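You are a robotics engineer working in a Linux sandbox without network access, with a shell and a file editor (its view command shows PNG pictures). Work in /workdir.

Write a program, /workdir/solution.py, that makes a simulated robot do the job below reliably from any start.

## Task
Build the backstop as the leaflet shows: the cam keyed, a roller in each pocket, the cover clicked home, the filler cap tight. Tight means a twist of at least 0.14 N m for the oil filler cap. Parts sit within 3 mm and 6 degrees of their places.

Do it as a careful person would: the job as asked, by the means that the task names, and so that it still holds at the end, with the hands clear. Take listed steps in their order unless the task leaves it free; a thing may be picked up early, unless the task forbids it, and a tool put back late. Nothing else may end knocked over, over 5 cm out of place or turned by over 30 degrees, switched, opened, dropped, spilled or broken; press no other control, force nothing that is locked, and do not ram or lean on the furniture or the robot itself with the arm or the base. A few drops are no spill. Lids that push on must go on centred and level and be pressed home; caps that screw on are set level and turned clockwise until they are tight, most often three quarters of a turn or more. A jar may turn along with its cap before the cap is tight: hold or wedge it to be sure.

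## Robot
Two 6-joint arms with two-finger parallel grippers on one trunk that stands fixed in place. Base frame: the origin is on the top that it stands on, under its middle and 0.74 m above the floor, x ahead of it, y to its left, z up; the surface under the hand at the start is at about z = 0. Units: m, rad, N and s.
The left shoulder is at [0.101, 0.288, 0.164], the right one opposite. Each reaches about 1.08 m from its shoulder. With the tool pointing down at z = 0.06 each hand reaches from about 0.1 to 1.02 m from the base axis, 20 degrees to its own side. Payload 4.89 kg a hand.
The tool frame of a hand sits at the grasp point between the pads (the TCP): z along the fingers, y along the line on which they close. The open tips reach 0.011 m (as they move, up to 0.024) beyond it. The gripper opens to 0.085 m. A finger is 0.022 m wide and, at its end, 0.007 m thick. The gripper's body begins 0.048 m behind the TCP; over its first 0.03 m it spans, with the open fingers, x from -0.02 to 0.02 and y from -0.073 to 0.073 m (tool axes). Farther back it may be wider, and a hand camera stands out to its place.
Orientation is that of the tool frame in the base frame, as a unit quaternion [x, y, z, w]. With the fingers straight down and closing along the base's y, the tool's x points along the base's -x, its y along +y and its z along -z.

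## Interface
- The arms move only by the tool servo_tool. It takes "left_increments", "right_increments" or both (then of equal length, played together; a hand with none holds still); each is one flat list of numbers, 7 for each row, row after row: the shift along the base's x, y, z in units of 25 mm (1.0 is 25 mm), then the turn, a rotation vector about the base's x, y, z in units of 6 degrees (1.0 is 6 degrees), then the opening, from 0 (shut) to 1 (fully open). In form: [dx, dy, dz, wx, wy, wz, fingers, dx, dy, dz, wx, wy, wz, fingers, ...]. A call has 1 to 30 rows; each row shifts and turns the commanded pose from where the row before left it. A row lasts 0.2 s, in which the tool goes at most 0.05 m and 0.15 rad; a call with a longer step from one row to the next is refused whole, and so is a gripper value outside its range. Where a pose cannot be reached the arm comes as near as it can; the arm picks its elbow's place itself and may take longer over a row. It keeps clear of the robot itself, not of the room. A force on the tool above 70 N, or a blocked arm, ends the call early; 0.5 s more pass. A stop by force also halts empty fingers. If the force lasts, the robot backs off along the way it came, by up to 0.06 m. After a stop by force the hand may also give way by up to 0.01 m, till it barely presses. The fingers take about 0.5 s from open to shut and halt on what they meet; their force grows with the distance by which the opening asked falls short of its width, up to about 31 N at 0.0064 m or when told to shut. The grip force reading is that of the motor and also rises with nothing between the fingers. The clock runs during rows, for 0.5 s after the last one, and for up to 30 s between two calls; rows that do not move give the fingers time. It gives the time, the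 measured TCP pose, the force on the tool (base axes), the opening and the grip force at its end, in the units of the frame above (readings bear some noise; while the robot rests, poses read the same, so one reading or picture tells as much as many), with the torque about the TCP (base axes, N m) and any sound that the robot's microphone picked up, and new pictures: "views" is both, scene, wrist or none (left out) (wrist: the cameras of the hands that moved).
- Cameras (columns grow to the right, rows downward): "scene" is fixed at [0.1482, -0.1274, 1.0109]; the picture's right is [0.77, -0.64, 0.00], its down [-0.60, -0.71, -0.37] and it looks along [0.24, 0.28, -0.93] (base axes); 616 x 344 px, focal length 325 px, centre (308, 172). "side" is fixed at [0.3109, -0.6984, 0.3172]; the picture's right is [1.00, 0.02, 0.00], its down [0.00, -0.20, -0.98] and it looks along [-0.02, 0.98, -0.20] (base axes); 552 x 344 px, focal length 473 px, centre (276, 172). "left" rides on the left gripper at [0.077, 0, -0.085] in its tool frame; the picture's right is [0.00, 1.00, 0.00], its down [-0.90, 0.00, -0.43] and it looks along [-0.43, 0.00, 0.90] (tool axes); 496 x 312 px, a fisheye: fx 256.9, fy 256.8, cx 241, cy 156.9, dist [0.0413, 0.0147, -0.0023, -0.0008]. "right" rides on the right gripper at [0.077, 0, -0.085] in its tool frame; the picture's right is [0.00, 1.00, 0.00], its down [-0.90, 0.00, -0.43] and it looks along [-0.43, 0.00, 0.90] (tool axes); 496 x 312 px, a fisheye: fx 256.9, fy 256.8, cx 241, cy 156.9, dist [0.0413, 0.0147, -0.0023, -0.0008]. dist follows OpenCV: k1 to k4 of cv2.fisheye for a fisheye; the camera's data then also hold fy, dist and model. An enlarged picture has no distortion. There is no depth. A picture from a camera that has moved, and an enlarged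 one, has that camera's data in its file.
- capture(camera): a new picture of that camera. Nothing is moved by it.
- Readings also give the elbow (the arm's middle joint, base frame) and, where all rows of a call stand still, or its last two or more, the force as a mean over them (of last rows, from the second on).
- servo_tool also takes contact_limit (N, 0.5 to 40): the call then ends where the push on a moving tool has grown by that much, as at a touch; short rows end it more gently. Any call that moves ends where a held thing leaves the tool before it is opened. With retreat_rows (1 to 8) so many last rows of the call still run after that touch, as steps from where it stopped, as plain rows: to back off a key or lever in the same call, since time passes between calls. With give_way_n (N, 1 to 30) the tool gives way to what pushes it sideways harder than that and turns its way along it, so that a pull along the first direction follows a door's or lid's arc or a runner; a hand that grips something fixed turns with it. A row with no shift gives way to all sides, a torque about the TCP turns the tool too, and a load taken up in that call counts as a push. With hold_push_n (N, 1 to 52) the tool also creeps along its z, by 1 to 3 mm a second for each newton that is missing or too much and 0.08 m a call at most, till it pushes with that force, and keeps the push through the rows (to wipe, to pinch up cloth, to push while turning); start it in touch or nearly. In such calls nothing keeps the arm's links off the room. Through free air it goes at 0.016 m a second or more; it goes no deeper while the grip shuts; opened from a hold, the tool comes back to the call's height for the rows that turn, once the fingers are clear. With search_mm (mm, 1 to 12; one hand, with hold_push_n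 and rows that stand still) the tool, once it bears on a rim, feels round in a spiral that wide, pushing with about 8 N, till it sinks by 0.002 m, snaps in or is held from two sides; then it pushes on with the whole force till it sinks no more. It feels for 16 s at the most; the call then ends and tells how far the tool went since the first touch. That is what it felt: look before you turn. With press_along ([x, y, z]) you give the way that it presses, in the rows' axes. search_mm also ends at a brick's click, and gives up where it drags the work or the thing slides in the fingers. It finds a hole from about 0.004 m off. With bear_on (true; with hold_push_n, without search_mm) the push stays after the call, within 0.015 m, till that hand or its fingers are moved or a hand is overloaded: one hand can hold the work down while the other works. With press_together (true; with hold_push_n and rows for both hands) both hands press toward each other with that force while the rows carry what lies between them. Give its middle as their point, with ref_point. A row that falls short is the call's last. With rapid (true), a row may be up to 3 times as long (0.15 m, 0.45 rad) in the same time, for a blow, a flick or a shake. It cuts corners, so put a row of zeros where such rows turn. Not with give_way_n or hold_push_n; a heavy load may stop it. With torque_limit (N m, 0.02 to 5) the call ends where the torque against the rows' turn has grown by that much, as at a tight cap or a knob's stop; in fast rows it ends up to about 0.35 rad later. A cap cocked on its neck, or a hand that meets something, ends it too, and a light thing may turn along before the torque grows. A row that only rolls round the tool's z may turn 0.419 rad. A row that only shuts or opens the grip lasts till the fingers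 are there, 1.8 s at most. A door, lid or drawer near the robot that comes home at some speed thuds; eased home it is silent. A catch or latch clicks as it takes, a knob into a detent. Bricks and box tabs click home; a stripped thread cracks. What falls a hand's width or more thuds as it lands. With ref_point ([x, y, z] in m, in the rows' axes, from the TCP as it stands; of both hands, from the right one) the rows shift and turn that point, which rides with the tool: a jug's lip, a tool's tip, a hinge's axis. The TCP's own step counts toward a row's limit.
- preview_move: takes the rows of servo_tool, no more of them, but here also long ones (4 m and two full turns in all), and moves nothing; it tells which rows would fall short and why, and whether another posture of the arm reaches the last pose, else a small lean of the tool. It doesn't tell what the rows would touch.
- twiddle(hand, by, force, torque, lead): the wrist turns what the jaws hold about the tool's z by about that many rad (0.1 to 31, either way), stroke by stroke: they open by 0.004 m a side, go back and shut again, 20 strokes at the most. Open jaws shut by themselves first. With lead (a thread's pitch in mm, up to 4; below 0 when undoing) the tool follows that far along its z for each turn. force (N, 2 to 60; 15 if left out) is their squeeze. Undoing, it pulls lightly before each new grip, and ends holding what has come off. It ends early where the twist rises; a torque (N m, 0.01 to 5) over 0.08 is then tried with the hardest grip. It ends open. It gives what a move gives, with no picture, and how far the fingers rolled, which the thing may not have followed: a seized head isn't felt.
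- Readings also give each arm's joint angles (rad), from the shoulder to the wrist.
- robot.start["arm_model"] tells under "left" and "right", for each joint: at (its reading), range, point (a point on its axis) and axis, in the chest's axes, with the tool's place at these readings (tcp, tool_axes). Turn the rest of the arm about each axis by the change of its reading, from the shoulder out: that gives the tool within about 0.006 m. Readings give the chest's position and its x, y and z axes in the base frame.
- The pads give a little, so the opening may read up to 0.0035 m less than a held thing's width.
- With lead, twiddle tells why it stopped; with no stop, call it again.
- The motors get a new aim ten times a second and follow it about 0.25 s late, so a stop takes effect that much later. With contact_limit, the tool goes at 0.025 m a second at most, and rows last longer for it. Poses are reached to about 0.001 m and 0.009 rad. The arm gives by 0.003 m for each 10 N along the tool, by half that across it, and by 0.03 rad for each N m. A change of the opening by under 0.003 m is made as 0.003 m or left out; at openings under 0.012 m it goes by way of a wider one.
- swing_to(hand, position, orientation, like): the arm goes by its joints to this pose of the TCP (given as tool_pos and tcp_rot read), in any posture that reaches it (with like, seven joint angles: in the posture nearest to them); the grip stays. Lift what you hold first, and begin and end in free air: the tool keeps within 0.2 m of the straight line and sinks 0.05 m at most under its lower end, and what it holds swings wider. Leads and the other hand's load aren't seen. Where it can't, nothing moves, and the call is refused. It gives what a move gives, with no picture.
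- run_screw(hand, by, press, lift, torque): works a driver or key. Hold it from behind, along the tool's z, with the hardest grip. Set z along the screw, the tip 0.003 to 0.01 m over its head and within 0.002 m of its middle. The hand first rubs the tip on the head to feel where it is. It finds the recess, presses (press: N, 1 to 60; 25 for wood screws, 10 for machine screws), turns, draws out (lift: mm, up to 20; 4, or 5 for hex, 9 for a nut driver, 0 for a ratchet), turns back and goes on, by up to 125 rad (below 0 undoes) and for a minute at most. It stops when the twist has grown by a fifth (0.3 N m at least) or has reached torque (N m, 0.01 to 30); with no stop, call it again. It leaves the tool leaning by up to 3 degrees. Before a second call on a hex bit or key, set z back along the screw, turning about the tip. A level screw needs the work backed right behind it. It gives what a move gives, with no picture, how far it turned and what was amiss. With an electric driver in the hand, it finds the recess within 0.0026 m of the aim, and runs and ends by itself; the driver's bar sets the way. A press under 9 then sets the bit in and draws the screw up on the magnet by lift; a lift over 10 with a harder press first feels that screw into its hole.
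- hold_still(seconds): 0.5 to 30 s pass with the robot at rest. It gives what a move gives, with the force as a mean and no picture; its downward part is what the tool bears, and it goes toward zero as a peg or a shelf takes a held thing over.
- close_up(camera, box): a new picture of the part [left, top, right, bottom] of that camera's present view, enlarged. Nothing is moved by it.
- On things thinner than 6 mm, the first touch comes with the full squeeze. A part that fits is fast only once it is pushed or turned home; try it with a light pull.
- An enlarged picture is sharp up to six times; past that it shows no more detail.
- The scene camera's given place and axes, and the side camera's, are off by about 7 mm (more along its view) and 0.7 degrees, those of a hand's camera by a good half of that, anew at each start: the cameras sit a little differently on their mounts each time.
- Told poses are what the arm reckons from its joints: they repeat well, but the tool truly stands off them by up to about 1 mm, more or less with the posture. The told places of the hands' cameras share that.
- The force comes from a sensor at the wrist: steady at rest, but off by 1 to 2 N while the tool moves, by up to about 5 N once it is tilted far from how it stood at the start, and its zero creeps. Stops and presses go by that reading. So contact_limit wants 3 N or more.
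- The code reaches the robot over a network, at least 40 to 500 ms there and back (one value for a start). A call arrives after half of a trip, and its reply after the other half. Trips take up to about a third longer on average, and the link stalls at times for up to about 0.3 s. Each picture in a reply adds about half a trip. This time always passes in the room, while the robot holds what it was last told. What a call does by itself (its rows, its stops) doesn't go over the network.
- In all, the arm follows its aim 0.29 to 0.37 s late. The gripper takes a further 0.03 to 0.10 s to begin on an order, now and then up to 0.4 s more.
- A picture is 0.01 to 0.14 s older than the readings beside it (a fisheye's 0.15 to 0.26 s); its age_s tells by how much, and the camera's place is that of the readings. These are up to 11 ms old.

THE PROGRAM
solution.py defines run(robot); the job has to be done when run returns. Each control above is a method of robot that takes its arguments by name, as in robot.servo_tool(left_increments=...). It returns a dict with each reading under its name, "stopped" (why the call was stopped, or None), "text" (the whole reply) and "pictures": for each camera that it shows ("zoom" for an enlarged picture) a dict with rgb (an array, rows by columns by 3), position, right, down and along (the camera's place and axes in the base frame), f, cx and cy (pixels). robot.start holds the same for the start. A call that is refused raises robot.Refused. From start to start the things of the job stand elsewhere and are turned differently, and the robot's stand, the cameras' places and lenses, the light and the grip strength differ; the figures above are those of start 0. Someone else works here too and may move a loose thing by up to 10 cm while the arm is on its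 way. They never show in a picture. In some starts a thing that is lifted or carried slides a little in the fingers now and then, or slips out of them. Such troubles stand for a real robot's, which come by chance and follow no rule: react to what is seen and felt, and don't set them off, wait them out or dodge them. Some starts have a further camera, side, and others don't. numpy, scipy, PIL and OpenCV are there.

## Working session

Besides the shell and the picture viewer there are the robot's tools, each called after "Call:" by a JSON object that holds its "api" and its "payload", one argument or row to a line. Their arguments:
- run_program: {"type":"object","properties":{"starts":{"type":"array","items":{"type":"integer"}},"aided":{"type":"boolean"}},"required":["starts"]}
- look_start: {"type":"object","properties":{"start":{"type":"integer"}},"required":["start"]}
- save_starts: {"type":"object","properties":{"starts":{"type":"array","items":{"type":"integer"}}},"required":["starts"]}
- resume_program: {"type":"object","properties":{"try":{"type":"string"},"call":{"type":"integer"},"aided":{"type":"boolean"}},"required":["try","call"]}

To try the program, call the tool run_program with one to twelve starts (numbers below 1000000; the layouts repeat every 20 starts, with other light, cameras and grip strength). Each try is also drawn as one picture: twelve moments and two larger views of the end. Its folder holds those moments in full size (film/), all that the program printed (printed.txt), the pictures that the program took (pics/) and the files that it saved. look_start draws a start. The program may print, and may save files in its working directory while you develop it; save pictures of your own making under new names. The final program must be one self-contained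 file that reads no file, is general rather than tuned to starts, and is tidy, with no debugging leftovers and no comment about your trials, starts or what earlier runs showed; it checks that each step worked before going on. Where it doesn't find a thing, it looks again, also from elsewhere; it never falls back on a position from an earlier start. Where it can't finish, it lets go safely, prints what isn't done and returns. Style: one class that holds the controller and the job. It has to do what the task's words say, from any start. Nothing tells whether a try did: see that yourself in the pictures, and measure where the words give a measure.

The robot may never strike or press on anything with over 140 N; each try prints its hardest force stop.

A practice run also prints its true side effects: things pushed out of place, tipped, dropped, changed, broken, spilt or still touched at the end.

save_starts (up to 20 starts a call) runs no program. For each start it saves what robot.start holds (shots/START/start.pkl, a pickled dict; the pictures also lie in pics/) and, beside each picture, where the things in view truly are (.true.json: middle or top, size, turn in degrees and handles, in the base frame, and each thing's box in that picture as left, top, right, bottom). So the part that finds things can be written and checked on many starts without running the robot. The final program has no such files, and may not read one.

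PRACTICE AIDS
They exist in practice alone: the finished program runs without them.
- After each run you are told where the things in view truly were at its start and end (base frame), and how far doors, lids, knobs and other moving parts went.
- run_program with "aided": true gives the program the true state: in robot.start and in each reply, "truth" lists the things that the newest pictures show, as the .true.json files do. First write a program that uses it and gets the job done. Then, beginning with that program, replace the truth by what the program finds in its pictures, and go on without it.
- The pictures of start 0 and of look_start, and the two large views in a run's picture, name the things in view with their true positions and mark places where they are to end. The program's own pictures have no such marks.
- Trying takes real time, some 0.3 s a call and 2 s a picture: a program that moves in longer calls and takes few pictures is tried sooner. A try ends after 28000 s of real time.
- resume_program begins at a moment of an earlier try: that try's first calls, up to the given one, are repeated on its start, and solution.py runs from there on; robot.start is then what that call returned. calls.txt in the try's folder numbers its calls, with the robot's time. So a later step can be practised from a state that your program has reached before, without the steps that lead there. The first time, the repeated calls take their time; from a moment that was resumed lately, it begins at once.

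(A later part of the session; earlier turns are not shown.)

```bash
cd /workdir; wc -l dev/main.py; sed -n 1,420p dev/main.py
```

```text
901 dev/main.py
"""Build the backstop: star cam, shaft key, five rollers, cover and oil filler cap.

Places on the bench are complex numbers x + iy in the base frame, heights count from the mat,
lengths are in metres and angles in degrees. Everything is found with the hand cameras, which are
first calibrated on the empty housing.
"""
from collections import namedtuple
from types import SimpleNamespace

import cv2
import numpy as np
from scipy import ndimage
from scipy.optimize import least_squares
from scipy.spatial.transform import Rotation

MM = 0.001

# At yaw 0 the camera is on the -x side and the fingers close along y. A tilt turns the tool about
# the closing line; a positive one raises the camera.
Pose = namedtuple("Pose", "at z yaw tilt", defaults=(0.0,))


def turn(angle):
    """The unit vector at this angle; a product with it turns a place by the angle."""
    return np.exp(1j * np.radians(angle))


def wrap(angle, around=0.0, period=360.0):
    """The equivalent angle that lies nearest to `around`."""
    return (angle - around + period / 2) % period - period / 2 + around


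def xyz(at, z):
    return np.stack(np.broadcast_arrays(np.real(at), np.imag(at), np.real(z)), axis=-1)


def orientation(pose):
    return Rotation.from_euler("ZY", [pose.yaw, pose.tilt + 180], degrees=True)


# An outline is an array of edge points, one (place, normal, height) to a row, given here in mm.
def arc(radius, z, count=48, first=0.0, last=360.0):
    normals = turn(first + (np.arange(count) + 0.5) / count * (last - first))
    return np.c_[radius * MM * normals, normals, np.full(count, z * MM)]


def lines(corners, z, count=6):
    along = (np.arange(count) + 0.5) / count
    return np.vstack([np.c_[(a + (b - a) * along) * MM, np.full(count, 1j * (a - b) / abs(a - b)),
                            np.full(count, z * MM)] for a, b in zip(corners, corners[1:])])


def square(half, z, count=6):
    return lines([half * (1 + 1j) * 1j ** k for k in range(5)], z, count)


def turned(outline, angle):
    return outline * [turn(angle), turn(angle), 1]


class BackstopBuilder:
    # The robot.
    FULL_OPENING = 85 * MM
    CAMERA_PITCH = 25.4          # the tilt at which the hand camera looks straight down
    YAW_RANGE = 160.0            # each way from the middle of the last joint
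    CELL = 2 * MM                # of the map of the bench
    MAP_CORNER, MAP_SHAPE = -0.1 - 0.7j, (450, 700)

    # The housing, with the angles counted from the keyway.
    RACE = np.vstack([arc(35.9, 44.5, 60), arc(40.2, 44.5, 60)])
    HOUSING = np.vstack([RACE, arc(11.35, 56, 40)])
    SHAFT_KEYWAY = lines([10.0 + 5.1j, 7.1 + 5.1j, 7.1 - 5.1j, 10.0 - 5.1j], 56)
    KEY_SEAT = 12.2 * MM
    POCKETS = (36, 108, 180, 252, 324)
    ROLLER_SEAT = (28.55 - 1.0j) * MM

    # The parts as seen from above.
    CAM_HUB = np.vstack([arc(19.3, 34), arc(13.3, 34, 40, 25, 335)])
    CAM_KEYWAY = lines([13 - 4.9j, 17.4 - 4.9j, 17.4 + 4.9j, 13 + 4.9j], 34, 8)
    CAM_LOBE = np.vstack([lines([22.5 - 13.5j, 30 - 13.5j], 18), lines([22.5 + 10.9j, 31 + 10.9j], 18),
                          arc(33.7, 18, 6, 21, 46)])
    CAM = np.vstack([CAM_HUB, CAM_KEYWAY, *map(turned, [CAM_LOBE] * 5, POCKETS)])
    COVER = np.vstack([arc(6.3, 27, 24), arc(25.6, 27), arc(41.9, 7)])
    KEY_BLOCK = np.vstack([square(19, 16, 10), arc(6.7, 16, 16)])
    KEY_TOP = square(3.5, 40, 8)
    ROLLER_TOP = arc(5.2, 26, 32)

    # width: where the fingers take it; play: how much wider they open; grasp: the height of the
    # TCP over its foot; radius: of its footprint.
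    PARTS = {
        "cam": SimpleNamespace(width=40 * MM, play=14 * MM, grasp=43 * MM, radius=35 * MM),
        "key": SimpleNamespace(width=8 * MM, play=12 * MM, grasp=51 * MM, radius=6 * MM),
        "roller": SimpleNamespace(width=12 * MM, play=10 * MM, grasp=42 * MM, radius=6 * MM),
        "cover": SimpleNamespace(width=53 * MM, play=15 * MM, grasp=33 * MM, radius=42 * MM),
        "cap": SimpleNamespace(width=29 * MM, play=12 * MM, grasp=35 * MM, radius=15 * MM),
    }

    def __init__(self, robot):
        self.robot = robot
        self.state = robot.start
        self.arms = [self.make_arm("left", 1), self.make_arm("right", -1)]
        self.free = np.zeros(self.MAP_SHAPE, bool)        # cells seen to be bare mat
        self.leaflet = np.full(self.MAP_SHAPE[1], 0.6)    # x of the leaflet's foot for each y
        self.housing = None
        self.keyway = None
        self.stack = 56 * MM                              # the height of the assembly so far
        self.sightings = []

    def make_arm(self, name, side):
        camera = self.state["pictures"][name]
        axes = np.array([camera["right"], camera["down"], camera["along"]])
        mount = axes @ (camera["position"] - self.state[name + "_tool_pos"])
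        arm = SimpleNamespace(name=name, side=side, lens=camera, mount=np.r_[mount, 0, 0, 0],
                              base=complex(*self.state["arm_model"][name]["point"][0][:2]),
                              opening=self.FULL_OPENING, floor=0.0, housing=None, mat=None,
                              load=None, stowed=False)
        self.take_readings(arm)
        return arm

    # ------------------------------------------------------------------ moving

    def reading(self, arm, name):
        return np.array(self.state[f"{arm.name}_{name}"])

    def heading(self, arm, at):
        """The yaw at which the last joint is in its middle when the tool is over this place."""
        reach = at - arm.base
        return np.degrees(np.angle(reach) + arm.side * np.arcsin(min(1.0, 0.133 / abs(reach))))

    def measured(self, arm):
        x, y, z = self.reading(arm, "tool_pos")
        axes = Rotation.from_quat(self.reading(arm, "tcp_rot")).as_matrix()
        yaw = wrap(np.degrees(np.arctan2(-axes[0, 1], axes[1, 1])), self.heading(arm, x + 1j * y))
        return Pose(x + 1j * y, z - arm.floor, yaw, np.degrees(np.arctan2(axes[2, 0], -axes[2, 2])))

    def take_readings(self, arm):
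        """Take the measured pose as the commanded one, as the robot does after a stop."""
        arm.pose = self.measured(arm)
        arm.aim = self.reading(arm, "tool_pos"), Rotation.from_quat(self.reading(arm, "tcp_rot"))

    @staticmethod
    def between(start, goal, step, swing):
        """Poses on the straight way to the goal, at most `step` metres and `swing` degrees apart."""
        way = np.hypot(abs(goal.at - start.at), goal.z - start.z) / step
        angle = np.hypot(goal.yaw - start.yaw, goal.tilt - start.tilt) / swing
        count = int(max(way, angle)) + 1
        return [Pose(*(a + (b - a) * k / count for a, b in zip(start, goal))) for k in range(1, count + 1)]

    def rows(self, arm, poses):
        """The increments that lead through the poses, and the aim that they leave."""
        position, rotation = arm.aim
        rows = []
        for pose in poses:
            goal = xyz(pose.at, pose.z + arm.floor), orientation(pose)
            rows += [*(goal[0] - position) / 0.025, *(goal[1] * rotation.inv()).as_rotvec(degrees=True) / 6,
                     arm.opening / self.FULL_OPENING]
            position, rotation = goal
        return {arm.name + "_increments": [float(value) for value in rows]}, (position, rotation)

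    def move(self, arm, *waypoints, step=0.04, swing=7.0, **limits):
        """Go through the waypoints in straight lines. Tells whether the move was stopped."""
        poses = []
        for start, goal in zip((arm.pose,) + waypoints, waypoints):
            poses += self.between(start, goal, step, swing)
        for first in range(0, len(poses), 30):
            batch = poses[first:first + 30]
            rows, arm.aim = self.rows(arm, batch)
            arm.pose = batch[-1]
            self.state = self.robot.servo_tool(**rows, **limits)
            if self.state["stopped"]:
                self.take_readings(arm)
                return True
        return False

    def shift(self, arm, rise=0.0, yaw=0.0, **options):
        return self.move(arm, arm.pose._replace(z=arm.pose.z + rise, yaw=arm.pose.yaw + yaw), **options)

    def grip(self, arm, opening):
        arm.opening = opening
        self.move(arm, arm.pose)

    def settle(self, arm):
        """Wait till the hand is at rest in free air, and make sure that it is where it was sent."""
        for _ in range(5):
            before = self.reading(arm, "tool_pos")
            self.state = self.robot.hold_still(seconds=0.5)
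            if np.linalg.norm(self.reading(arm, "tool_pos") - before) < 0.4 * MM:
                break
        miss = self.reading(arm, "tool_pos") - arm.aim[0]
        if np.linalg.norm(miss) > 4 * MM:
            self.take_readings(arm)
            raise RuntimeError(f"the {arm.name} arm fell short")
        arm.aim = arm.aim[0] + 0.2 * miss, arm.aim[1]

    def lower(self, arm, z, force):
        """Go down to this height unless something bears first. Gives the height reached."""
        self.move(arm, arm.pose._replace(z=z), step=4 * MM, contact_limit=force)
        return self.measured(arm).z

    # ------------------------------------------------------------------ planning

    def cells(self, at):
        index = (at - self.MAP_CORNER) / self.CELL
        return (np.clip(np.rint(index.real), 0, self.MAP_SHAPE[0] - 1).astype(int),
                np.clip(np.rint(index.imag), 0, self.MAP_SHAPE[1] - 1).astype(int))

    def places(self):
        rows, columns = np.indices(self.MAP_SHAPE)
        return self.MAP_CORNER + (rows + 1j * columns) * self.CELL

    def hand_balls(self, arm, pose, opening):
        """The hand, its load and the wrist at this pose as balls: centres and radii."""
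        half = opening / 2
        tip = np.interp(opening, [0.012, 0.04, 0.052, 0.085], [0.024, 0.0223, 0.0203, 0.011])
        fingers = [(0.007, half + 0.004, tip - 0.004, 0.004), (0.005, half + 0.007, tip - 0.018, 0.007),
                   (0.004, half + 0.011, tip - 0.040, 0.012), (0.005, min(half + 0.03, 0.058), -0.05, 0.015),
                   (0.005, 0.055, -0.08, 0.016)]
        balls = [(a * x, b * y, z, r) for x, y, z, r in fingers for a in (-1, 0, 1) for b in (-1, 1)]
        balls += [(0, 0, z, 0.042) for z in (-0.11, -0.14, -0.17)]
        balls += [(0.078, 0, -0.1, 0.023), (0, 0, -0.21, 0.055), (0, 0, -0.25, 0.06)]
        if arm.load:
            part = arm.load.part
            balls += [(edge.real, edge.imag, part.grasp, 0) for edge in part.radius * turn(np.arange(8) * 45)]
        balls = np.array(balls)
        rotation = orientation(pose)
        centres = xyz(pose.at, pose.z) + rotation.apply(balls[:, :3])
        wrist = xyz(pose.at, pose.z) + rotation.apply([0, 0, -0.242])
        across = xyz(1j * turn(self.heading(arm, complex(*wrist[:2]))), 0)
        back = np.cross(across, rotation.apply([0, 0, 1]))
        joint = wrist + 0.1 * back / np.linalg.norm(back)
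        return np.vstack([centres, joint, joint + 0.133 * arm.side * across]), np.r_[balls[:, 3], 0.055, 0.06]

    def clearance(self, arm, pose, opening, room=None):
        """How far the hand stays from everything. `room` maps the distance to the things on the
        mat; without it the whole bench counts as covered."""
        def gap(beside, above):
            return np.where((beside > 0) & (above > 0), np.hypot(beside, above), np.maximum(beside, above))

        centres, radii = self.hand_balls(arm, pose, opening)
        at, z = centres[:, 0] + 1j * centres[:, 1], centres[:, 2]
        cells = self.cells(at)
        gaps = [gap(-1.0 if room is None else room[cells], z - 0.04),
                gap(abs(at) - 0.07, z - 0.11),
                (z - 1.4 * (at.real - self.leaflet[cells[1]])) / 1.72]
        if self.housing is not None:
            gaps.append(gap(abs(at - self.housing) - 0.049, z - self.stack))
        return (np.min(gaps, axis=0) - radii).min()

    def room(self, ignore=None, radius=0.0):
        """The distance of each cell from the nearest thing, negative inside of things."""
        free = self.free if ignore is None else self.free | (abs(self.places() - ignore) < radius)
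        return (ndimage.distance_transform_edt(free) - ndimage.distance_transform_edt(~free)) * self.CELL

    def route(self, arm, goal):
        """Waypoints to the goal: up as far as needed, across around the arm's own base, down."""
        start = arm.pose
        nearest = min(0.3, abs(start.at - arm.base), abs(goal.at - arm.base))
        way = [start] + self.between(start, goal, 0.079, 27.9)
        way = [pose._replace(at=arm.base + (pose.at - arm.base) * max(1, nearest / abs(pose.at - arm.base)))
               for pose in way]
        for height in np.arange(min(start.z, goal.z), 0.4, 0.01):
            lifted = [pose._replace(z=max(pose.z, height)) for pose in way]
            if all(self.clearance(arm, pose, arm.opening) > 0.008 for pose in lifted):
                return lifted[:1] * 2 + lifted[1:] + lifted[-1:] + [goal]
        return [pose._replace(z=max(pose.z, 0.4)) for pose in way] + [goal]

    def travel(self, arm, goal):
        if self.move(arm, *self.route(arm, goal), step=0.027 if arm.load else 0.04):
            if arm.load is None:
                raise RuntimeError(f"the {arm.name} arm was stopped on its way")
        self.settle(arm)

    def reachable(self, arm, poses):
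        way = self.route(arm, poses[0])[1:] + list(poses[1:])
        reply = self.robot.preview_move(**self.rows(arm, way[-30:])[0])
        return "fall short" not in reply["text"]

    def yaws(self, arm, at, step=7.5):
        return self.heading(arm, at) + np.arange(-self.YAW_RANGE, self.YAW_RANGE + 1, step)

    def choose(self, arm, options, opening, enough, room=None):
        """Of several lists of poses, the reachable one whose last pose has most clearance (more
        than `enough` doesn't count), then least turning."""
        def merit(poses):
            return (min(enough, self.clearance(arm, poses[-1], opening, room))
                    - 1e-6 * abs(poses[0].yaw - arm.pose.yaw))

        refused = []
        for poses in sorted(options, key=merit, reverse=True):
            if all(abs(poses[0].yaw - other.yaw) + abs(poses[0].tilt - other.tilt) > 40 for other in refused):
                if self.reachable(arm, poses):
                    return poses
                refused.append(poses[0])
        return None

    def park(self, arm, stowed=False):
        """Put the arm to its side; stowed, it is swung back, so that its shoulder clears the mat."""
        rest = Pose(arm.base + 0.37 * turn(12 * arm.side), 0.36, 0.0)
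        swing = [Pose(arm.base + 0.35 * turn(angle * arm.side), 0.67, angle * arm.side)
                 for angle in range(12, 150, 16)]
        if arm.stowed and not stowed:
            self.move(arm, *swing[::-1], rest, step=0.045, swing=8.1)
        elif not arm.stowed:
            if abs(arm.pose.at - rest.at) > 0.01 or abs(arm.pose.z - rest.z) > 0.01:
                self.travel(arm, rest)
            if stowed:
                self.move(arm, *swing, step=0.045, swing=8.1)
        arm.stowed = stowed

    def make_way(self, arm, at):
        """Get the other arm out of the way of work at this place."""
        other = self.arms[arm is self.arms[0]]
        if not other.stowed:
            self.park(other, stowed=abs(at - other.base) < 0.38)
        if arm.stowed:
            self.park(arm)

    def arms_for(self, at):
        """The arms that may reach this place, the better one first."""
        able = [arm for arm in self.arms if 0.2 < abs(at - arm.base) < 0.9]
        return sorted(able, key=lambda arm: abs(at - arm.base) + (abs(at - arm.base) < 0.255))

    # ------------------------------------------------------------------ seeing

    def camera_pose(self, arm, at, z, yaw, lean=0.0):
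        """The pose that puts the camera here, its view leaning forward by `lean` from straight down."""
        x, y, height = xyz(at, z) - arm.mount[:3] @ self.camera_axes(yaw, lean)
        return Pose(x + 1j * y, height, yaw, self.CAMERA_PITCH - lean)

    @staticmethod
    def camera_axes(yaw, lean):
        return orientation(Pose(0, 0, yaw, -lean)).apply([[0, 1, 0], [-1, 0, 0], [0, 0, 1]])

    def picture(self, arm, at, z, half):
        """An enlarged picture of what lies within `half` of this point."""
        pose, lens = self.measured(arm), arm.lens
        axes = self.camera_axes(pose.yaw, self.CAMERA_PITCH - pose.tilt)
        ray = axes @ (xyz(at, z) - xyz(pose.at, pose.z)) - arm.mount[:3]
        angle = np.arctan2(np.hypot(*ray[:2]), ray[2])
        offset = lens["f"] * angle * (1 + lens["dist"][0] * angle ** 2) * np.exp(1j * np.arctan2(ray[1], ray[0]))
        size = int(lens["f"] * np.arctan(half / np.linalg.norm(ray)))
        height, width = lens["rgb"].shape[:2]
        u = int(np.clip(lens["cx"] + offset.real, size, width - size))
        v = int(np.clip(lens["cy"] + offset.imag, size, height - size))
        shot = self.robot.close_up(camera=arm.name, box=[u - size, v - size, u + size, v + size])["pictures"]["zoom"]
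        return self.make_view(arm, shot, self.reading(arm, "tool_pos"), at)

    @staticmethod
    def make_view(arm, shot, tool, at):
        rgb = shot["rgb"].astype(np.float32)
        logs = np.log(cv2.GaussianBlur(rgb, (0, 0), 1.2) + 6)
        return SimpleNamespace(
            arm=arm, at=at, tool=tool, f=shot["f"], centre=np.array([shot["cx"], shot["cy"]]) - 0.5,
            axes=Rotation.from_matrix([shot["right"], shot["down"], shot["along"]]).as_matrix(),
            image=cv2.GaussianBlur(np.sqrt(rgb + 4), (0, 0), 0.8),
            chroma=logs[..., 1] - logs[..., 0] + 1j * (logs[..., 1] - logs[..., 2]))

    def look_down(self, arm, at, half, height=0.25):
        """A picture from straight above, or None where the arm can't get there."""
        options = [[self.camera_pose(arm, at, height, yaw)] for yaw in self.yaws(arm, at, 15)[1:-1]]
        poses = self.choose(arm, options, arm.opening, 0.03)
        if poses is None:
            return None
        self.travel(arm, poses[0])
        return self.picture(arm, at, 0.025, half)

    @staticmethod
    def project(view, points, mount=None):
        mount = view.arm.mount if mount is None else mount
        rays = (points + [0, 0, view.arm.floor] - view.tool) @ view.axes.T - mount[:3]
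        rays = rays @ Rotation.from_rotvec(mount[3:]).as_matrix().T
        return view.centre + view.f * rays[..., :2] / rays[..., 2:]

    def sample(self, view, layer, places, z, outside=None):
        """The values of a layer of the picture at these places, taken to be at this height."""
        pixels = self.project(view, xyz(np.atleast_2d(places), z)).astype(np.float32)
        border = cv2.BORDER_REPLICATE if outside is None else cv2.BORDER_CONSTANT
        return cv2.remap(layer.astype(np.float32), pixels[..., 0], pixels[..., 1], cv2.INTER_LINEAR,
                         borderMode=border, borderValue=outside or 0)

    @staticmethod
    def grid(at, count, step):
        ticks = np.arange(-count, count + 1) * step
        return at + ticks[:, None] + 1j * ticks

    @staticmethod
    def is_mat(view):
        relative = view.chroma / view.arm.mat
        return (relative.real > 0.55) & (relative.real < 1.9) & (abs(relative.imag) < 0.45)

    def mat_around(self, view, at, radius, z):
        """The share of a ring round this place that shows bare mat."""
        return self.sample(view, self.is_mat(view), at + radius * turn(np.arange(36) * 10), z, 0).mean()

    def matches(self, view, outline, at, half, step, least, angles=(0,)):
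        """Where edges in the picture run along the outline: (share, place, angle), best first."""
        margin, count = int(abs(outline[:, 0]).max() / step) + 2, int(half / step)
        scores = 0
        for z in np.unique(outline[:, 2]):
            image = self.sample(view, view.image, self.grid(at, count + margin, step), z)
            slopes = (cv2.Sobel(image, cv2.CV_32F, 0, 1) + 1j * cv2.Sobel(image, cv2.CV_32F, 1, 0)) / 8
            edges = (slopes ** 2).mean(axis=2)          # squared, so dark on light counts as light on dark
            edges /= abs(edges) + max(0.01, 6 * np.median(abs(edges)))
            edges = cv2.GaussianBlur(np.dstack([edges.real, edges.imag]).astype(np.float32), (0, 0), 0.7)
            level = []
            for angle in angles:
                places, normals, _ = turned(outline[outline[:, 2] == z], angle).T
                pattern = np.zeros((2 * margin + 1, 2 * margin + 1, 2), np.float32)
                cells = tuple(np.rint(xyz(places, 0).T[:2] / step).astype(int) + margin)
                np.add.at(pattern, cells, xyz(normals ** 2, 0)[:, :2])
                level.append(cv2.matchTemplate(edges, pattern, cv2.TM_CCORR))
            scores = scores + np.array(level) / len(outline)
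        best, places = scores.max(axis=0), self.grid(at, count, step)
        peaks = (best == ndimage.maximum_filter(best, int(0.012 / step))) & (best > least)
        found = zip(best[peaks], places[peaks], np.array(angles)[scores.argmax(axis=0)][peaks])
        return sorted(found, key=lambda match: -match[0])

    def find_edges(self, view, places, normals, heights, reach):
        """The strongest edge within `reach` pixels of each point: its pixel and the outline's
        normal there, which is zero where no edge was found."""
```

```bash
cd /workdir; sed -n 420,900p dev/main.py; cat dev/off.py
```

```text
        normal there, which is zero where no edge was found."""
        pixels = self.project(view, xyz(places, heights))
        along = self.project(view, xyz(places + 0.1j * MM * normals, heights)) - pixels
        across = along[:, ::-1] * [1, -1] / np.linalg.norm(along, axis=1)[:, None]
        steps = np.arange(-reach - 1, reach + 1.1, 0.5)
        u, v = (pixels[:, None] + across[:, None] * steps[:, None]).transpose(2, 0, 1)
        profile = np.array([ndimage.map_coordinates(view.image[..., k], [v, u], order=1, mode="nearest")
                            for k in range(3)])
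        slope = np.sqrt(((profile[..., 2:] - profile[..., :-2]) ** 2).mean(axis=0))
        peak = slope[:, 1:-1].argmax(axis=1) + 1
        before, top, after = (slope[np.arange(len(peak)), peak + k] for k in (-1, 0, 1))
        offset = steps[peak + 1] + np.clip(0.25 * (before - after) / np.minimum(before - 2 * top + after, -1e-9),
                                           -0.5, 0.5)
        found = (top > 0.2) & (top >= before) & (top >= after)
        return pixels + across * offset[:, None], across * found[:, None]

    def fit(self, view, outline, at, angle=0.0):
        """Refine a match on the edges: the place, the angle, and the share of points that fit."""
        places, normals, heights = outline.T
        guess = np.array([at.real, at.imag, angle])

        def laid(x):
            return complex(*x[:2]) + places * turn(x[2])

        def misses(x):
            return ((self.project(view, xyz(laid(x), heights)) - pixels) * across).sum(axis=1)

        for reach in (4, 2.5, 1.5):
            pixels, across = self.find_edges(view, laid(guess), normals * turn(guess[2]), heights, reach)
            guess = least_squares(lambda x: np.r_[misses(x), (x - guess) * [10, 10, 0.2]], guess,
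                                  loss="soft_l1", f_scale=0.5, x_scale=[MM, MM, 2]).x
        return complex(*guess[:2]), guess[2], np.mean(across.any(axis=1) & (abs(misses(guess)) < 1.2))

    def calibrate(self, arm):
        """Find how the camera really sits on this hand, and where this arm finds the housing."""
        self.make_way(arm, self.housing)
        views = []
        for yaw, lean, aside in ((90, 0, 0), (90, 20, -0.06), (0, 0, 0.07j), (0, 0, 0), (0, 0, -0.07j),
                                 (-90, 20, -0.06), (-90, 0, 0)):
            yaw *= arm.side
            x, y, z = xyz(self.housing + aside, 0.045) - 0.205 * self.camera_axes(yaw, lean)[2]
            self.travel(arm, self.camera_pose(arm, x + 1j * y, z, yaw, lean))
            views.append(self.picture(arm, self.housing, 0.045, 0.066))
        self.fit_mount(arm, views)
        return views

    def fit_mount(self, arm, views):
        places, normals, heights = self.HOUSING.T
        rough = [(view, self.matches(view, self.RACE, self.housing, 0.03, 0.5 * MM, 0.35)) for view in views]
        views = [view for view, found in rough if found]
        seen = [self.project(view, xyz(found[0][1] + places, heights)) for view, found in rough if found]
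        if len(views) < 5:
            raise RuntimeError("the housing can't be made out")
        start = np.r_[arm.mount, self.housing.real, self.housing.imag, 0]

        def pixels(view, x):
            return self.project(view, xyz(complex(*x[6:8]) + places, heights + x[8]), x[:6])

        def solve(misses, guess):
            weights = np.array([100] * 6 + [0, 0, 1000])
            return least_squares(lambda x: np.concatenate(misses(x) + [(x - start) * weights]), guess,
                                 loss="soft_l1", f_scale=0.4, x_scale=MM).x

        def edge_misses(x):
            return [((pixels(view, x) - found) * across).sum(axis=1) for view, (found, across) in zip(views, edges)]

        best = solve(lambda x: [(pixels(view, x) - at)[::10].ravel() for view, at in zip(views, seen)], start)
        for reach in (4, 3, 2, 2):
            arm.mount = best[:6]
            edges = [self.find_edges(view, complex(*best[6:8]) + places, normals, heights + best[8], reach)
                     for view in views]
            best = solve(edge_misses, best)
        fitting = [across.any(axis=1) & (abs(miss) < 1.2) for miss, (_, across) in zip(edge_misses(best), edges)]
        if np.mean(fitting) < 0.6:
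            raise RuntimeError(f"the {arm.name} camera can't be calibrated")
        arm.mount, arm.housing, arm.floor = best[:6], complex(*best[6:8]), best[8]
        arm.pose = arm.pose._replace(z=arm.pose.z - arm.floor)

    def find_keyway(self, views):
        """The direction of the shaft's keyway, from the pictures taken straight above it."""
        angles = []
        for view in views:
            found = self.matches(view, self.SHAFT_KEYWAY, view.arm.housing, 0.25 * MM, 0.2 * MM, 0.4, range(0, 360, 2))
            if found:
                outline = np.vstack([self.SHAFT_KEYWAY, arc(11.35, 56, 40, 35, 325)])
                angles.append(self.fit(view, outline, *found[0][1:])[1])
        if not angles:
            raise RuntimeError("the shaft's keyway can't be made out")
        middle = min(angles, key=lambda angle: abs(wrap(np.array(angles) - angle)).sum())
        return np.median(wrap(np.array(angles), middle))

    # ------------------------------------------------------------------ finding the parts

    def update_map(self, view):
        mat = self.sample(view, self.is_mat(view), self.places(), 0.02, outside=-9)
        self.free = np.where(mat < 0, self.free, mat > 0.5)
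        return mat > 0.5

    def small_things(self, view, half):
        """Things as thin as a roller or the key, even where they touch larger ones:
        (place, length, direction)."""
        step = 0.5 * MM
        places = self.grid(view.at, int(half / step), step)
        solid = (self.sample(view, self.is_mat(view), places, 0.012, outside=0) < 0.5).astype(np.uint8)

        def opened(mask, size):
            return cv2.morphologyEx(mask, cv2.MORPH_OPEN, cv2.getStructuringElement(cv2.MORPH_ELLIPSE, (size, size)))

        thick = cv2.morphologyEx(opened(solid, 33), cv2.MORPH_CLOSE, np.ones((9, 9), np.uint8))
        labels, count = ndimage.label(opened(solid & ~cv2.dilate(thick, np.ones((3, 3), np.uint8)), 9))
        things = []
        for label in range(1, count + 1):
            points = places[labels == label]
            direction = np.angle(np.sum((points - points.mean()) ** 2), deg=True) / 2
            local = (points - points.mean()) / turn(direction)
            length, width = np.ptp(local.real), np.ptp(local.imag)
            at = points.mean() + (local.real.max() + local.real.min()) / 2 * turn(direction)
            if 5.5 * MM < length < 42 * MM and width < 14 * MM and self.mat_around(
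                    view, at, length / 2 + 4 * MM, 0.012) > 0.45:
                things.append((at, length, direction))
        return things

    def red_things(self, view, half):
        """Red patches of the cap's size that lie on the mat: their places and their points."""
        step = 0.4 * MM
        places = self.grid(view.at, int(half / step), step)
        red = self.sample(view, view.chroma.real, places, 0.022, outside=0) < -0.3
        labels, count = ndimage.label(ndimage.binary_fill_holes(red))
        things = []
        for label in range(1, count + 1):
            patch = labels == label
            at = places[patch].mean()
            if 300 < patch.sum() * (step / MM) ** 2 < 1100 and self.mat_around(view, at, 21 * MM, 0.022) > 0.3:
                things.append((at, places[patch], places[patch & ~red]))
        return things

    def spot(self, view, half=0.2):
        """Note what may be parts in a wide picture."""
        seen = []
        for name, outline, least, radius, angles in (("cam", self.CAM_HUB, 0.6, 39 * MM, (0,)),
                                                     ("cover", self.COVER, 0.55, 46 * MM, (0,)),
                                                     ("key", self.KEY_BLOCK, 0.75, 31 * MM, range(0, 90, 10)),
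                                                     ("roller", self.ROLLER_TOP, 0.8, 10 * MM, (0,))):
            seen += [(name, at, share) for share, at, _ in self.matches(view, outline, view.at, half, MM, least, angles)
                     if self.mat_around(view, at, radius, 0.02) > 0.45]
        seen += [("cap", at, 1.0) for at, _, _ in self.red_things(view, half)]
        round_tops = [at for name, at, _ in seen if name == "roller"]
        for at, length, _ in self.small_things(view, half):
            if all(abs(at - top) > 12 * MM for top in round_tops):
                seen += [("roller", at, 0.6 if 20 * MM < length < 30 * MM else 0.3),
                         ("key", at, 0.7 if length > 30 * MM else 0.3)]
        self.sightings += [SimpleNamespace(name=name, at=at, share=share) for name, at, share in seen]

    def wide_look(self, arm, at, camera, yaw):
        self.make_way(arm, at)
        pose = self.camera_pose(arm, camera, 0.46, yaw)
        if not self.reachable(arm, [pose]):
            return None
        self.grip(arm, self.FULL_OPENING)
        self.travel(arm, pose)
        return self.picture(arm, at, 0.0, 0.185)

    def survey(self, near_bases=False):
        """Wide pictures of the mat. What lies under an arm's shoulder only the other arm sees."""
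        views = []
        for arm in self.arms:
            if near_bases:
                tiles = [(0.2 - 0.33j, 0.22 - 0.24j, 0), (0.3, 0.3 + 0.07j, 90), (0.45 + 0.5j, 0.44 + 0.55j, 90)]
            else:
                tiles = [(0.42 + 0.36j, 0.44 + 0.43j, 90), (0.45 + 0.11j, 0.44 + 0.18j, 90), (0.17 + 0.11j, 0.24 + 0.18j, 90)]
            for at, camera, yaw in tiles:
                at, camera = (place if arm.side > 0 else np.conj(place) for place in (at, camera))
                views.append(self.wide_look(arm, at, camera, yaw * arm.side))
        return [view for view in views if view]

    def search(self, name, lost_at):
        """Sightings of a part, the likeliest first. When they run out, it looks again: where the
        part was last, then all over the mat, then from other places."""
        for effort in range(5):
            if effort == 1 and lost_at:
                views = self.look_around(lost_at[-1])
            else:
                views = self.survey(near_bases=effort != 3) if effort > 1 else []
            for view in views:
                self.update_map(view)
                self.spot(view)
            least = 0.5 if effort < 3 else 0.0
            while candidates := [seen for seen in self.sightings if seen.name == name and seen.share > least]:
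                best = max(candidates, key=lambda seen: round(seen.share, 1) + 0.01 * seen.at.imag)
                self.forget(name, best.at)
                yield best.at

    def forget(self, name, at):
        self.sightings = [seen for seen in self.sightings if seen.name != name or abs(seen.at - at) > 15 * MM]

    def look_around(self, at):
        for arm in self.arms_for(at):
            self.make_way(arm, at)
            self.grip(arm, self.FULL_OPENING)
            view = self.look_down(arm, at, 0.16, height=0.42)
            if view:
                return [view]
        return []

    def measure(self, name, view, half):
        """The part nearest to the middle of a close picture, or None. Its angle is that of the cam's
        keyway or the key's side; of a part that has tipped over by `tip`, the way its top points."""
        def part(at, angle=0.0, tip=0.0, foot=0.0):
            return SimpleNamespace(name=name, at=at, angle=angle, tip=tip, foot=foot)

        found = []
        if name == "cam":
            for _, at, _ in self.matches(view, self.CAM_HUB, view.at, half, 0.4 * MM, 0.55)[:2]:
                for _, at, angle in self.matches(view, self.CAM, at, MM, 0.4 * MM, 0.55, range(0, 360, 2))[:1]:
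                    at, angle, share = self.fit(view, self.CAM, at, angle)
                    found += [part(at, angle)] * (share > 0.6)
        elif name == "cover":
            for _, at, _ in self.matches(view, self.COVER, view.at, half, 0.4 * MM, 0.55)[:1]:
                found.append(part(self.fit(view, self.COVER, at)[0]))
        elif name == "cap":
            for at, _, lettering in self.red_things(view, half + 20 * MM):
                if len(lettering) > 100:
                    corners = cv2.boxPoints(cv2.minAreaRect(np.float32(xyz(lettering / MM, 0)[:, :2])))
                    offset = complex(*corners.mean(axis=0)) * MM - at
                    found.append(part(at, np.angle(offset, deg=True), 41.0) if abs(offset) > 2.5 * MM else part(at))
        else:
            outline, angles = (self.KEY_TOP, range(0, 90, 5)) if name == "key" else (self.ROLLER_TOP, (0,))
            for _, at, angle in self.matches(view, outline, view.at, half, 0.25 * MM, 0.7, angles):
                at, angle, share = self.fit(view, outline, at, angle)
                on_mat = self.mat_around(view, at, 10 * MM, 0.025) > 0.45
                in_block = name == "key" and self.matches(view, arc(6.7, 16), at, 3 * MM, 0.25 * MM, 0.5)
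                if share > 0.75 and (on_mat or in_block):
                    found.append(part(at, angle, foot=0.0 if on_mat else 4 * MM))
            length = 36 * MM if name == "key" else 25.5 * MM
            found += [part(at, direction, 90.0) for at, size, direction in self.small_things(view, half + 25 * MM)
                      if abs(size - length) < 3.5 * MM]
        return min(found, key=lambda part: abs(part.at - view.at), default=None)

    def inspect(self, arm, name, at):
        """Look at a part from straight above it. Gives the part, None if it isn't there, or False if
        this arm can't look."""
        part = self.PARTS[name]
        self.make_way(arm, at)
        self.grip(arm, max(part.width + part.play, 0.06))
        for _ in range(3):
            view = self.look_down(arm, at, max(0.05, part.radius + 0.028))
            if view is None:
                return False
            self.update_map(view)
            found = self.measure(name, view, 0.025)
            if found is None or abs(found.at - at) < 6 * MM:
                break
            at = found.at
        return found

    # ------------------------------------------------------------------ handling the parts

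    def holds(self, arm, part):
        return abs(self.reading(arm, "opening") - part.width) < 2.5 * MM

    def pick(self, arm, found):
        """Take an upright part from above and lift it. Tells whether it is in the hand."""
        part = self.PARTS[found.name]
        yaws = self.yaws(arm, found.at)
        if found.name == "key":
            yaws = [yaw for yaw in found.angle + 90 * np.arange(-4, 5) if yaws[0] <= yaw <= yaws[-1]]
        if found.name == "cam":
            middle = self.heading(arm, self.housing)
            yaws = [yaw for yaw in yaws if abs(wrap(yaw + self.keyway - found.angle - middle)) < self.YAW_RANGE - 10]
        z = found.foot + part.grasp
        options = [[Pose(found.at, z + 0.03, yaw), Pose(found.at, z, yaw)] for yaw in yaws]
        poses = self.choose(arm, options, part.width + part.play, 0.01, self.room(found.at, part.radius + 3 * MM))
        if poses is None:
            return False
        arm.opening = part.width + part.play
        self.travel(arm, poses[0])
        if self.lower(arm, z, 6) < z + 1.5 * MM:
            self.grip(arm, 0.0)
            if self.holds(arm, part):
                pose = self.measured(arm)
                arm.load = SimpleNamespace(name=found.name, part=part, angle=found.angle - pose.yaw,
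                                           offset=((found.at - pose.at) / turn(pose.yaw)).real)
                self.note_grasp(arm)
                self.shift(arm, rise=0.03, step=0.01)
                return True
            self.grip(arm, part.width + part.play)
        self.shift(arm, rise=0.04, step=0.01)
        return None

    def note_grasp(self, arm):
        pass

    def stand_up(self, arm, found):
        raise RuntimeError("tipped part")

    def fetch(self, name, lost_at):
        """Find a part and pick it up. Gives the arm that holds it."""
        for at in self.search(name, lost_at):
            for arm in self.arms_for(at):
                found = self.inspect(arm, name, at)
                if found and found.tip:
                    found = self.stand_up(arm, found)
                if found:
                    self.forget(name, found.at)
                    found = self.pick(arm, found)
                if found:
                    return arm
                if found is None:
                    lost_at.append(at)
                    break
        raise RuntimeError(f"no {name} was found within reach")

    def let_go(self, arm, play, rise=0.03):
        self.grip(arm, arm.load.part.width + play)
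        arm.load = None
        self.shift(arm, rise=rise, step=0.01)

    def insert(self, arm, at, yaw, start, seat, force):
        """Bring the held part over its place and lower it till its foot is at `seat`, feeling round
        where it bears too early. Tells whether it got there."""
        load = arm.load
        above = Pose(at - load.offset * turn(yaw), start + load.part.grasp, yaw)
        self.travel(arm, above)
        if not self.holds(arm, load.part):
            return False
        self.note_carry(arm)
        goal = seat + load.part.grasp
        for aside in (0, *(1.3 * MM * turn(yaw + np.array([0, 180, 90, 270])))):
            self.move(arm, above._replace(at=above.at + aside, z=arm.pose.z))
            if self.lower(arm, goal - 0.5 * MM, force) < goal + 1.5 * MM:
                return True
            self.move(arm, arm.pose._replace(z=above.z), step=0.01)
        return False

    def note_carry(self, arm):
        pass

    def tangential_yaw(self, arm, direction):
        """The yaw nearest to the present one at which the fingers close across this direction."""
        middle = self.heading(arm, self.housing)
        yaws = [yaw for yaw in wrap(direction + np.array([0, 180]), middle) if abs(yaw - middle) < self.YAW_RANGE]
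        return min(yaws, key=lambda yaw: abs(yaw - arm.pose.yaw))

    def press(self, arm, at, yaw, top, force):
        """Press with the shut fingers on something whose top should be at this height. Gives how
        much higher it is."""
        self.grip(arm, 0.0)
        self.travel(arm, Pose(at, top + 0.044, yaw))
        height = self.lower(arm, top + 0.024 - force / 2700 - 2 * MM, force) - 0.024
        heard = self.state["text"]
        self.shift(arm, rise=0.02, step=0.01)
        return height - top, heard

    # ------------------------------------------------------------------ the job

    def get_bearings(self):
        for arm in self.arms:
            self.move(arm, arm.pose._replace(z=max(arm.pose.z, 0.36)))
        for arm in sorted(self.arms, key=lambda arm: -arm.side * arm.pose.at.imag):
            self.park(arm)
        views = self.survey()
        for arm in self.arms:
            chroma = np.concatenate([view.chroma[::8, ::8].ravel() for view in views if view.arm is arm])
            green = chroma[(chroma.real > 0.04) & (chroma.imag > 0.04)]
            arm.mat = complex(np.median(green.real), np.median(green.imag))
        found = [(share, at) for view in views for share, at, _ in self.matches(view, self.HOUSING, view.at, 0.2, MM, 0.6)
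                 if self.mat_around(view, at, 25 * MM, 0.045) < 0.3 < self.mat_around(view, at, 0.095, 0.0)]
        if not found:
            raise RuntimeError("the housing wasn't found")
        self.housing = max(found, key=lambda match: match[0])[1]
        self.map_bench(views)
        from_above = [view for arm in self.arms[::-1] for view in self.calibrate(arm)[::3]]
        self.housing = np.mean([arm.housing for arm in self.arms])
        self.keyway = self.find_keyway(from_above)
        self.map_bench(views)
        for view in views:
            self.spot(view)

    def map_bench(self, views):
        """Map the bare mat. Where it ends ahead, the leaflet's slope begins."""
        mat = np.any([self.update_map(view) for view in views], axis=0)
        mat = ndimage.binary_opening(mat, np.ones((7, 7))) | (abs(self.places() - self.housing) < 0.07)
        ends = np.where(mat, self.places().real, -1).max(axis=0)
        self.leaflet = ndimage.minimum_filter1d(np.where(ends > 0.35, ends, 0.6), 15)

    def install(self, name, place, *details):
        lost_at = []
        for _ in range(6):
            arm = self.fetch(name, lost_at)
            if place(arm, *details):
                return
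            raise RuntimeError(f"the {name} didn't go in")

    def place_cam(self, arm):
        yaw = wrap(self.keyway - arm.load.angle, self.heading(arm, self.housing))
        if not self.insert(arm, arm.housing, yaw, 60 * MM, 18 * MM, 8):
            return False
        self.lower(arm, arm.pose.z - 4 * MM, 5)
        self.let_go(arm, 7 * MM)
        seated = self.CAM + [0, 0, 18 * MM]
        view = self.look_down(arm, arm.housing, 0.055)
        at, angle, share = self.fit(view, seated, *self.matches(view, seated, arm.housing, MM, 0.3 * MM, 0.0,
                                                              self.keyway + np.arange(-20, 21))[0][1:])
        print("cam", (at - arm.housing) / MM, angle - self.keyway, share)
        return share > 0.55

    def place_key(self, arm):
        direction = turn(self.keyway)
        yaw = self.tangential_yaw(arm, self.keyway)
        if not self.insert(arm, arm.housing + self.KEY_SEAT * direction, yaw, 60 * MM, 31.5 * MM, 5):
            return False
        self.let_go(arm, 6 * MM)
        proud, _ = self.press(arm, arm.housing + (self.KEY_SEAT + 9 * MM) * direction, yaw, 59.7 * MM, 12)
        print("key", proud / MM)
        self.stack = 60 * MM
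        return proud < 2 * MM

    def place_roller(self, arm, pocket):
        direction = self.keyway + pocket
        seat = arm.housing + self.ROLLER_SEAT * turn(direction)
        if not self.insert(arm, seat, self.tangential_yaw(arm, direction), 50 * MM, 35.5 * MM, 5):
            return False
        self.let_go(arm, 5 * MM)
        view = self.look_down(arm, seat, 0.03)
        seated = self.ROLLER_TOP + [0, 0, 18.5 * MM]
        for score, at, _ in self.matches(view, seated, seat, 8 * MM, 0.2 * MM, 0.5)[:1]:
            at, _, share = self.fit(view, seated, at)
            print("roller", np.round((at - arm.housing) / turn(direction) / MM, 2), score, share)
            return share > 0.7
        return False

    def place_cover(self, arm):
        yaw = wrap(np.clip(arm.pose.yaw, *self.yaws(arm, self.housing)[[0, -1]]))
        if not self.insert(arm, arm.housing, yaw, 63 * MM, 45.6 * MM, 10):
            return False
        self.let_go(arm, 10 * MM)
        self.stack = 73 * MM
        proud, heard = self.press(arm, arm.housing, yaw, 71.3 * MM, 38)
        print("cover", proud / MM, "snap" in heard)
        return proud < 0.8 * MM

    def place_cap(self, arm):
        part = arm.load.part
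        first, last = self.yaws(arm, self.housing)[[-3, 2]]
        if not self.insert(arm, arm.housing, first, 77 * MM, 69.3 * MM, 4):
            return False
        top = self.lower(arm, arm.pose.z - 4 * MM, 4)
        self.stack = 93 * MM
        pitch = 2 * MM / 360
        self.shift(arm, rise=-1.5 * MM)
        for _ in range(7):
            stroke = last - arm.pose.yaw
            tight = self.shift(arm, rise=stroke * pitch, yaw=stroke, swing=7.0, torque_limit=0.09)
            pose = self.measured(arm)
            print("cap", round((top - pose.z) / MM, 1), pose.yaw, self.reading(arm, "torque"), self.reading(arm, "ft_force"), tight)
            if tight:
                break
            self.grip(arm, part.width + 10 * MM)
            self.move(arm, arm.pose._replace(z=pose.z))
            self.move(arm, arm.pose._replace(yaw=first), swing=22)
            self.grip(arm, 0.0)
        for _ in range(8):
            self.shift(arm, yaw=-3.0, swing=1.5)
            print("  twist", self.reading(arm, "torque")[2], end="")
        self.let_go(arm, 10 * MM)
        print(self.reading(arm, "torque"))
        return True

    def run(self):
        self.get_bearings()
        self.install("cam", self.place_cam)
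        self.install("key", self.place_key)
        for pocket in self.POCKETS:
            self.install("roller", self.place_roller, pocket)
        self.install("cover", self.place_cover)
        self.install("cap", self.place_cap)
        for arm in self.arms:
            self.park(arm)


def run(robot):
"""offline harness on the collected data"""
import sys,pickle,glob,time; sys.path.insert(0,'/workdir/dev')
from main import *
np.set_printoptions(precision=2,suppress=True,linewidth=200)
def load(run):
    d=pickle.load(open(run+'/data.pkl','rb')); s=int(run.split('start')[-1])%20
    st=pickle.load(open(f'/workdir/shots/{s}/start.pkl','rb'))
    b=BackstopBuilder(SimpleNamespace(start=st)); A={a.name:a for a in b.arms}; views=[]
    for v in d['views']:
        w=b.make_view(A[v['hand']],v,np.array(v['tool_pos']),complex(*v['target'][:2])); w.tag=v['tag']; w.rgb=v['rgb']; w.target=v['target']; views.append(w)
    sv=[v for v in views if v.tag=='survey']
    for arm in b.arms:
        chroma = np.concatenate([view.chroma[::8, ::8].ravel() for view in sv if view.arm is arm])
        green = chroma[(chroma.real > 0.04) & (chroma.imag > 0.04)]
        arm.mat = complex(np.median(green.real), np.median(green.imag))
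    found = sorted([(round(float(share),2), np.round(at,3)) for view in sv for share, at, _ in b.matches(view, b.HOUSING, view.at, 0.2, MM, 0.6)
                 if b.mat_around(view, at, 25 * MM, 0.045) < 0.3 < b.mat_around(view, at, 0.095, 0.0)],key=lambda m:-m[0])
    b.found=found; b.housing=found[0][1]
    for a in b.arms: b.fit_mount(a,[v for v in views if v.tag=='housing' and v.arm is a])
    return b,views,d
RUNS=sorted(glob.glob('/workdir/runs/01[56]_start*'))
if __name__=='__main__':
  for run in RUNS:
    t0=time.time(); b,views,d=load(run); H=[v for v in views if v.tag=='housing']
    kw=[round(b.find_keyway([H[k]]),1) for k in(0,3,4,6,9,10)]
    print(run[-8:],[(a,complex(c)) for a,c in b.found[:4]],[float(k) for k in kw],round(time.time()-t0,1)); t0=time.time()
    for v in views:
        if v.tag=='survey': b.spot(v)
    tr=[(t['name'].split()[-1],complex(*t['centre'][:2])) for t in d['truth']]
    print('   missed',[(n,c) for n,c in tr if n in b.PARTS and not any(s.name==n and abs(s.at-c)<0.012 and s.share>.5 for s in b.sightings)],
      'false',[(s.name,complex(np.round(s.at,2)),round(float(s.share),2)) for s in b.sightings if s.share>0.5 and not any(s.name==n and abs(s.at-c)<0.012 for n,c in tr)],'weak',sum(s.share<=.5 for s in b.sightings),round(time.time()-t0,1)); t0=time.time()
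    out=[]
    for v in views:
        if v.tag in b.PARTS:
            f=b.measure(v.tag,v,0.025); t=[t for t in d['truth'] if np.allclose(t['centre'],v.target)][0]
            out.append(v.tag[:3]+(' NONE' if f is None else f' {abs(f.at-v.at)/MM:.1f}'+(f' a{wrap(f.angle-t["yaw"]+90):.1f}' if v.tag=='cam' else f' a{f.angle:.1f} f{f.foot}' if v.tag=='key' else '')+(f' TIP{f.tip} {f.angle:.0f}' if f.tip else '')))
    print('  ',out,round(time.time()-t0,1))
```

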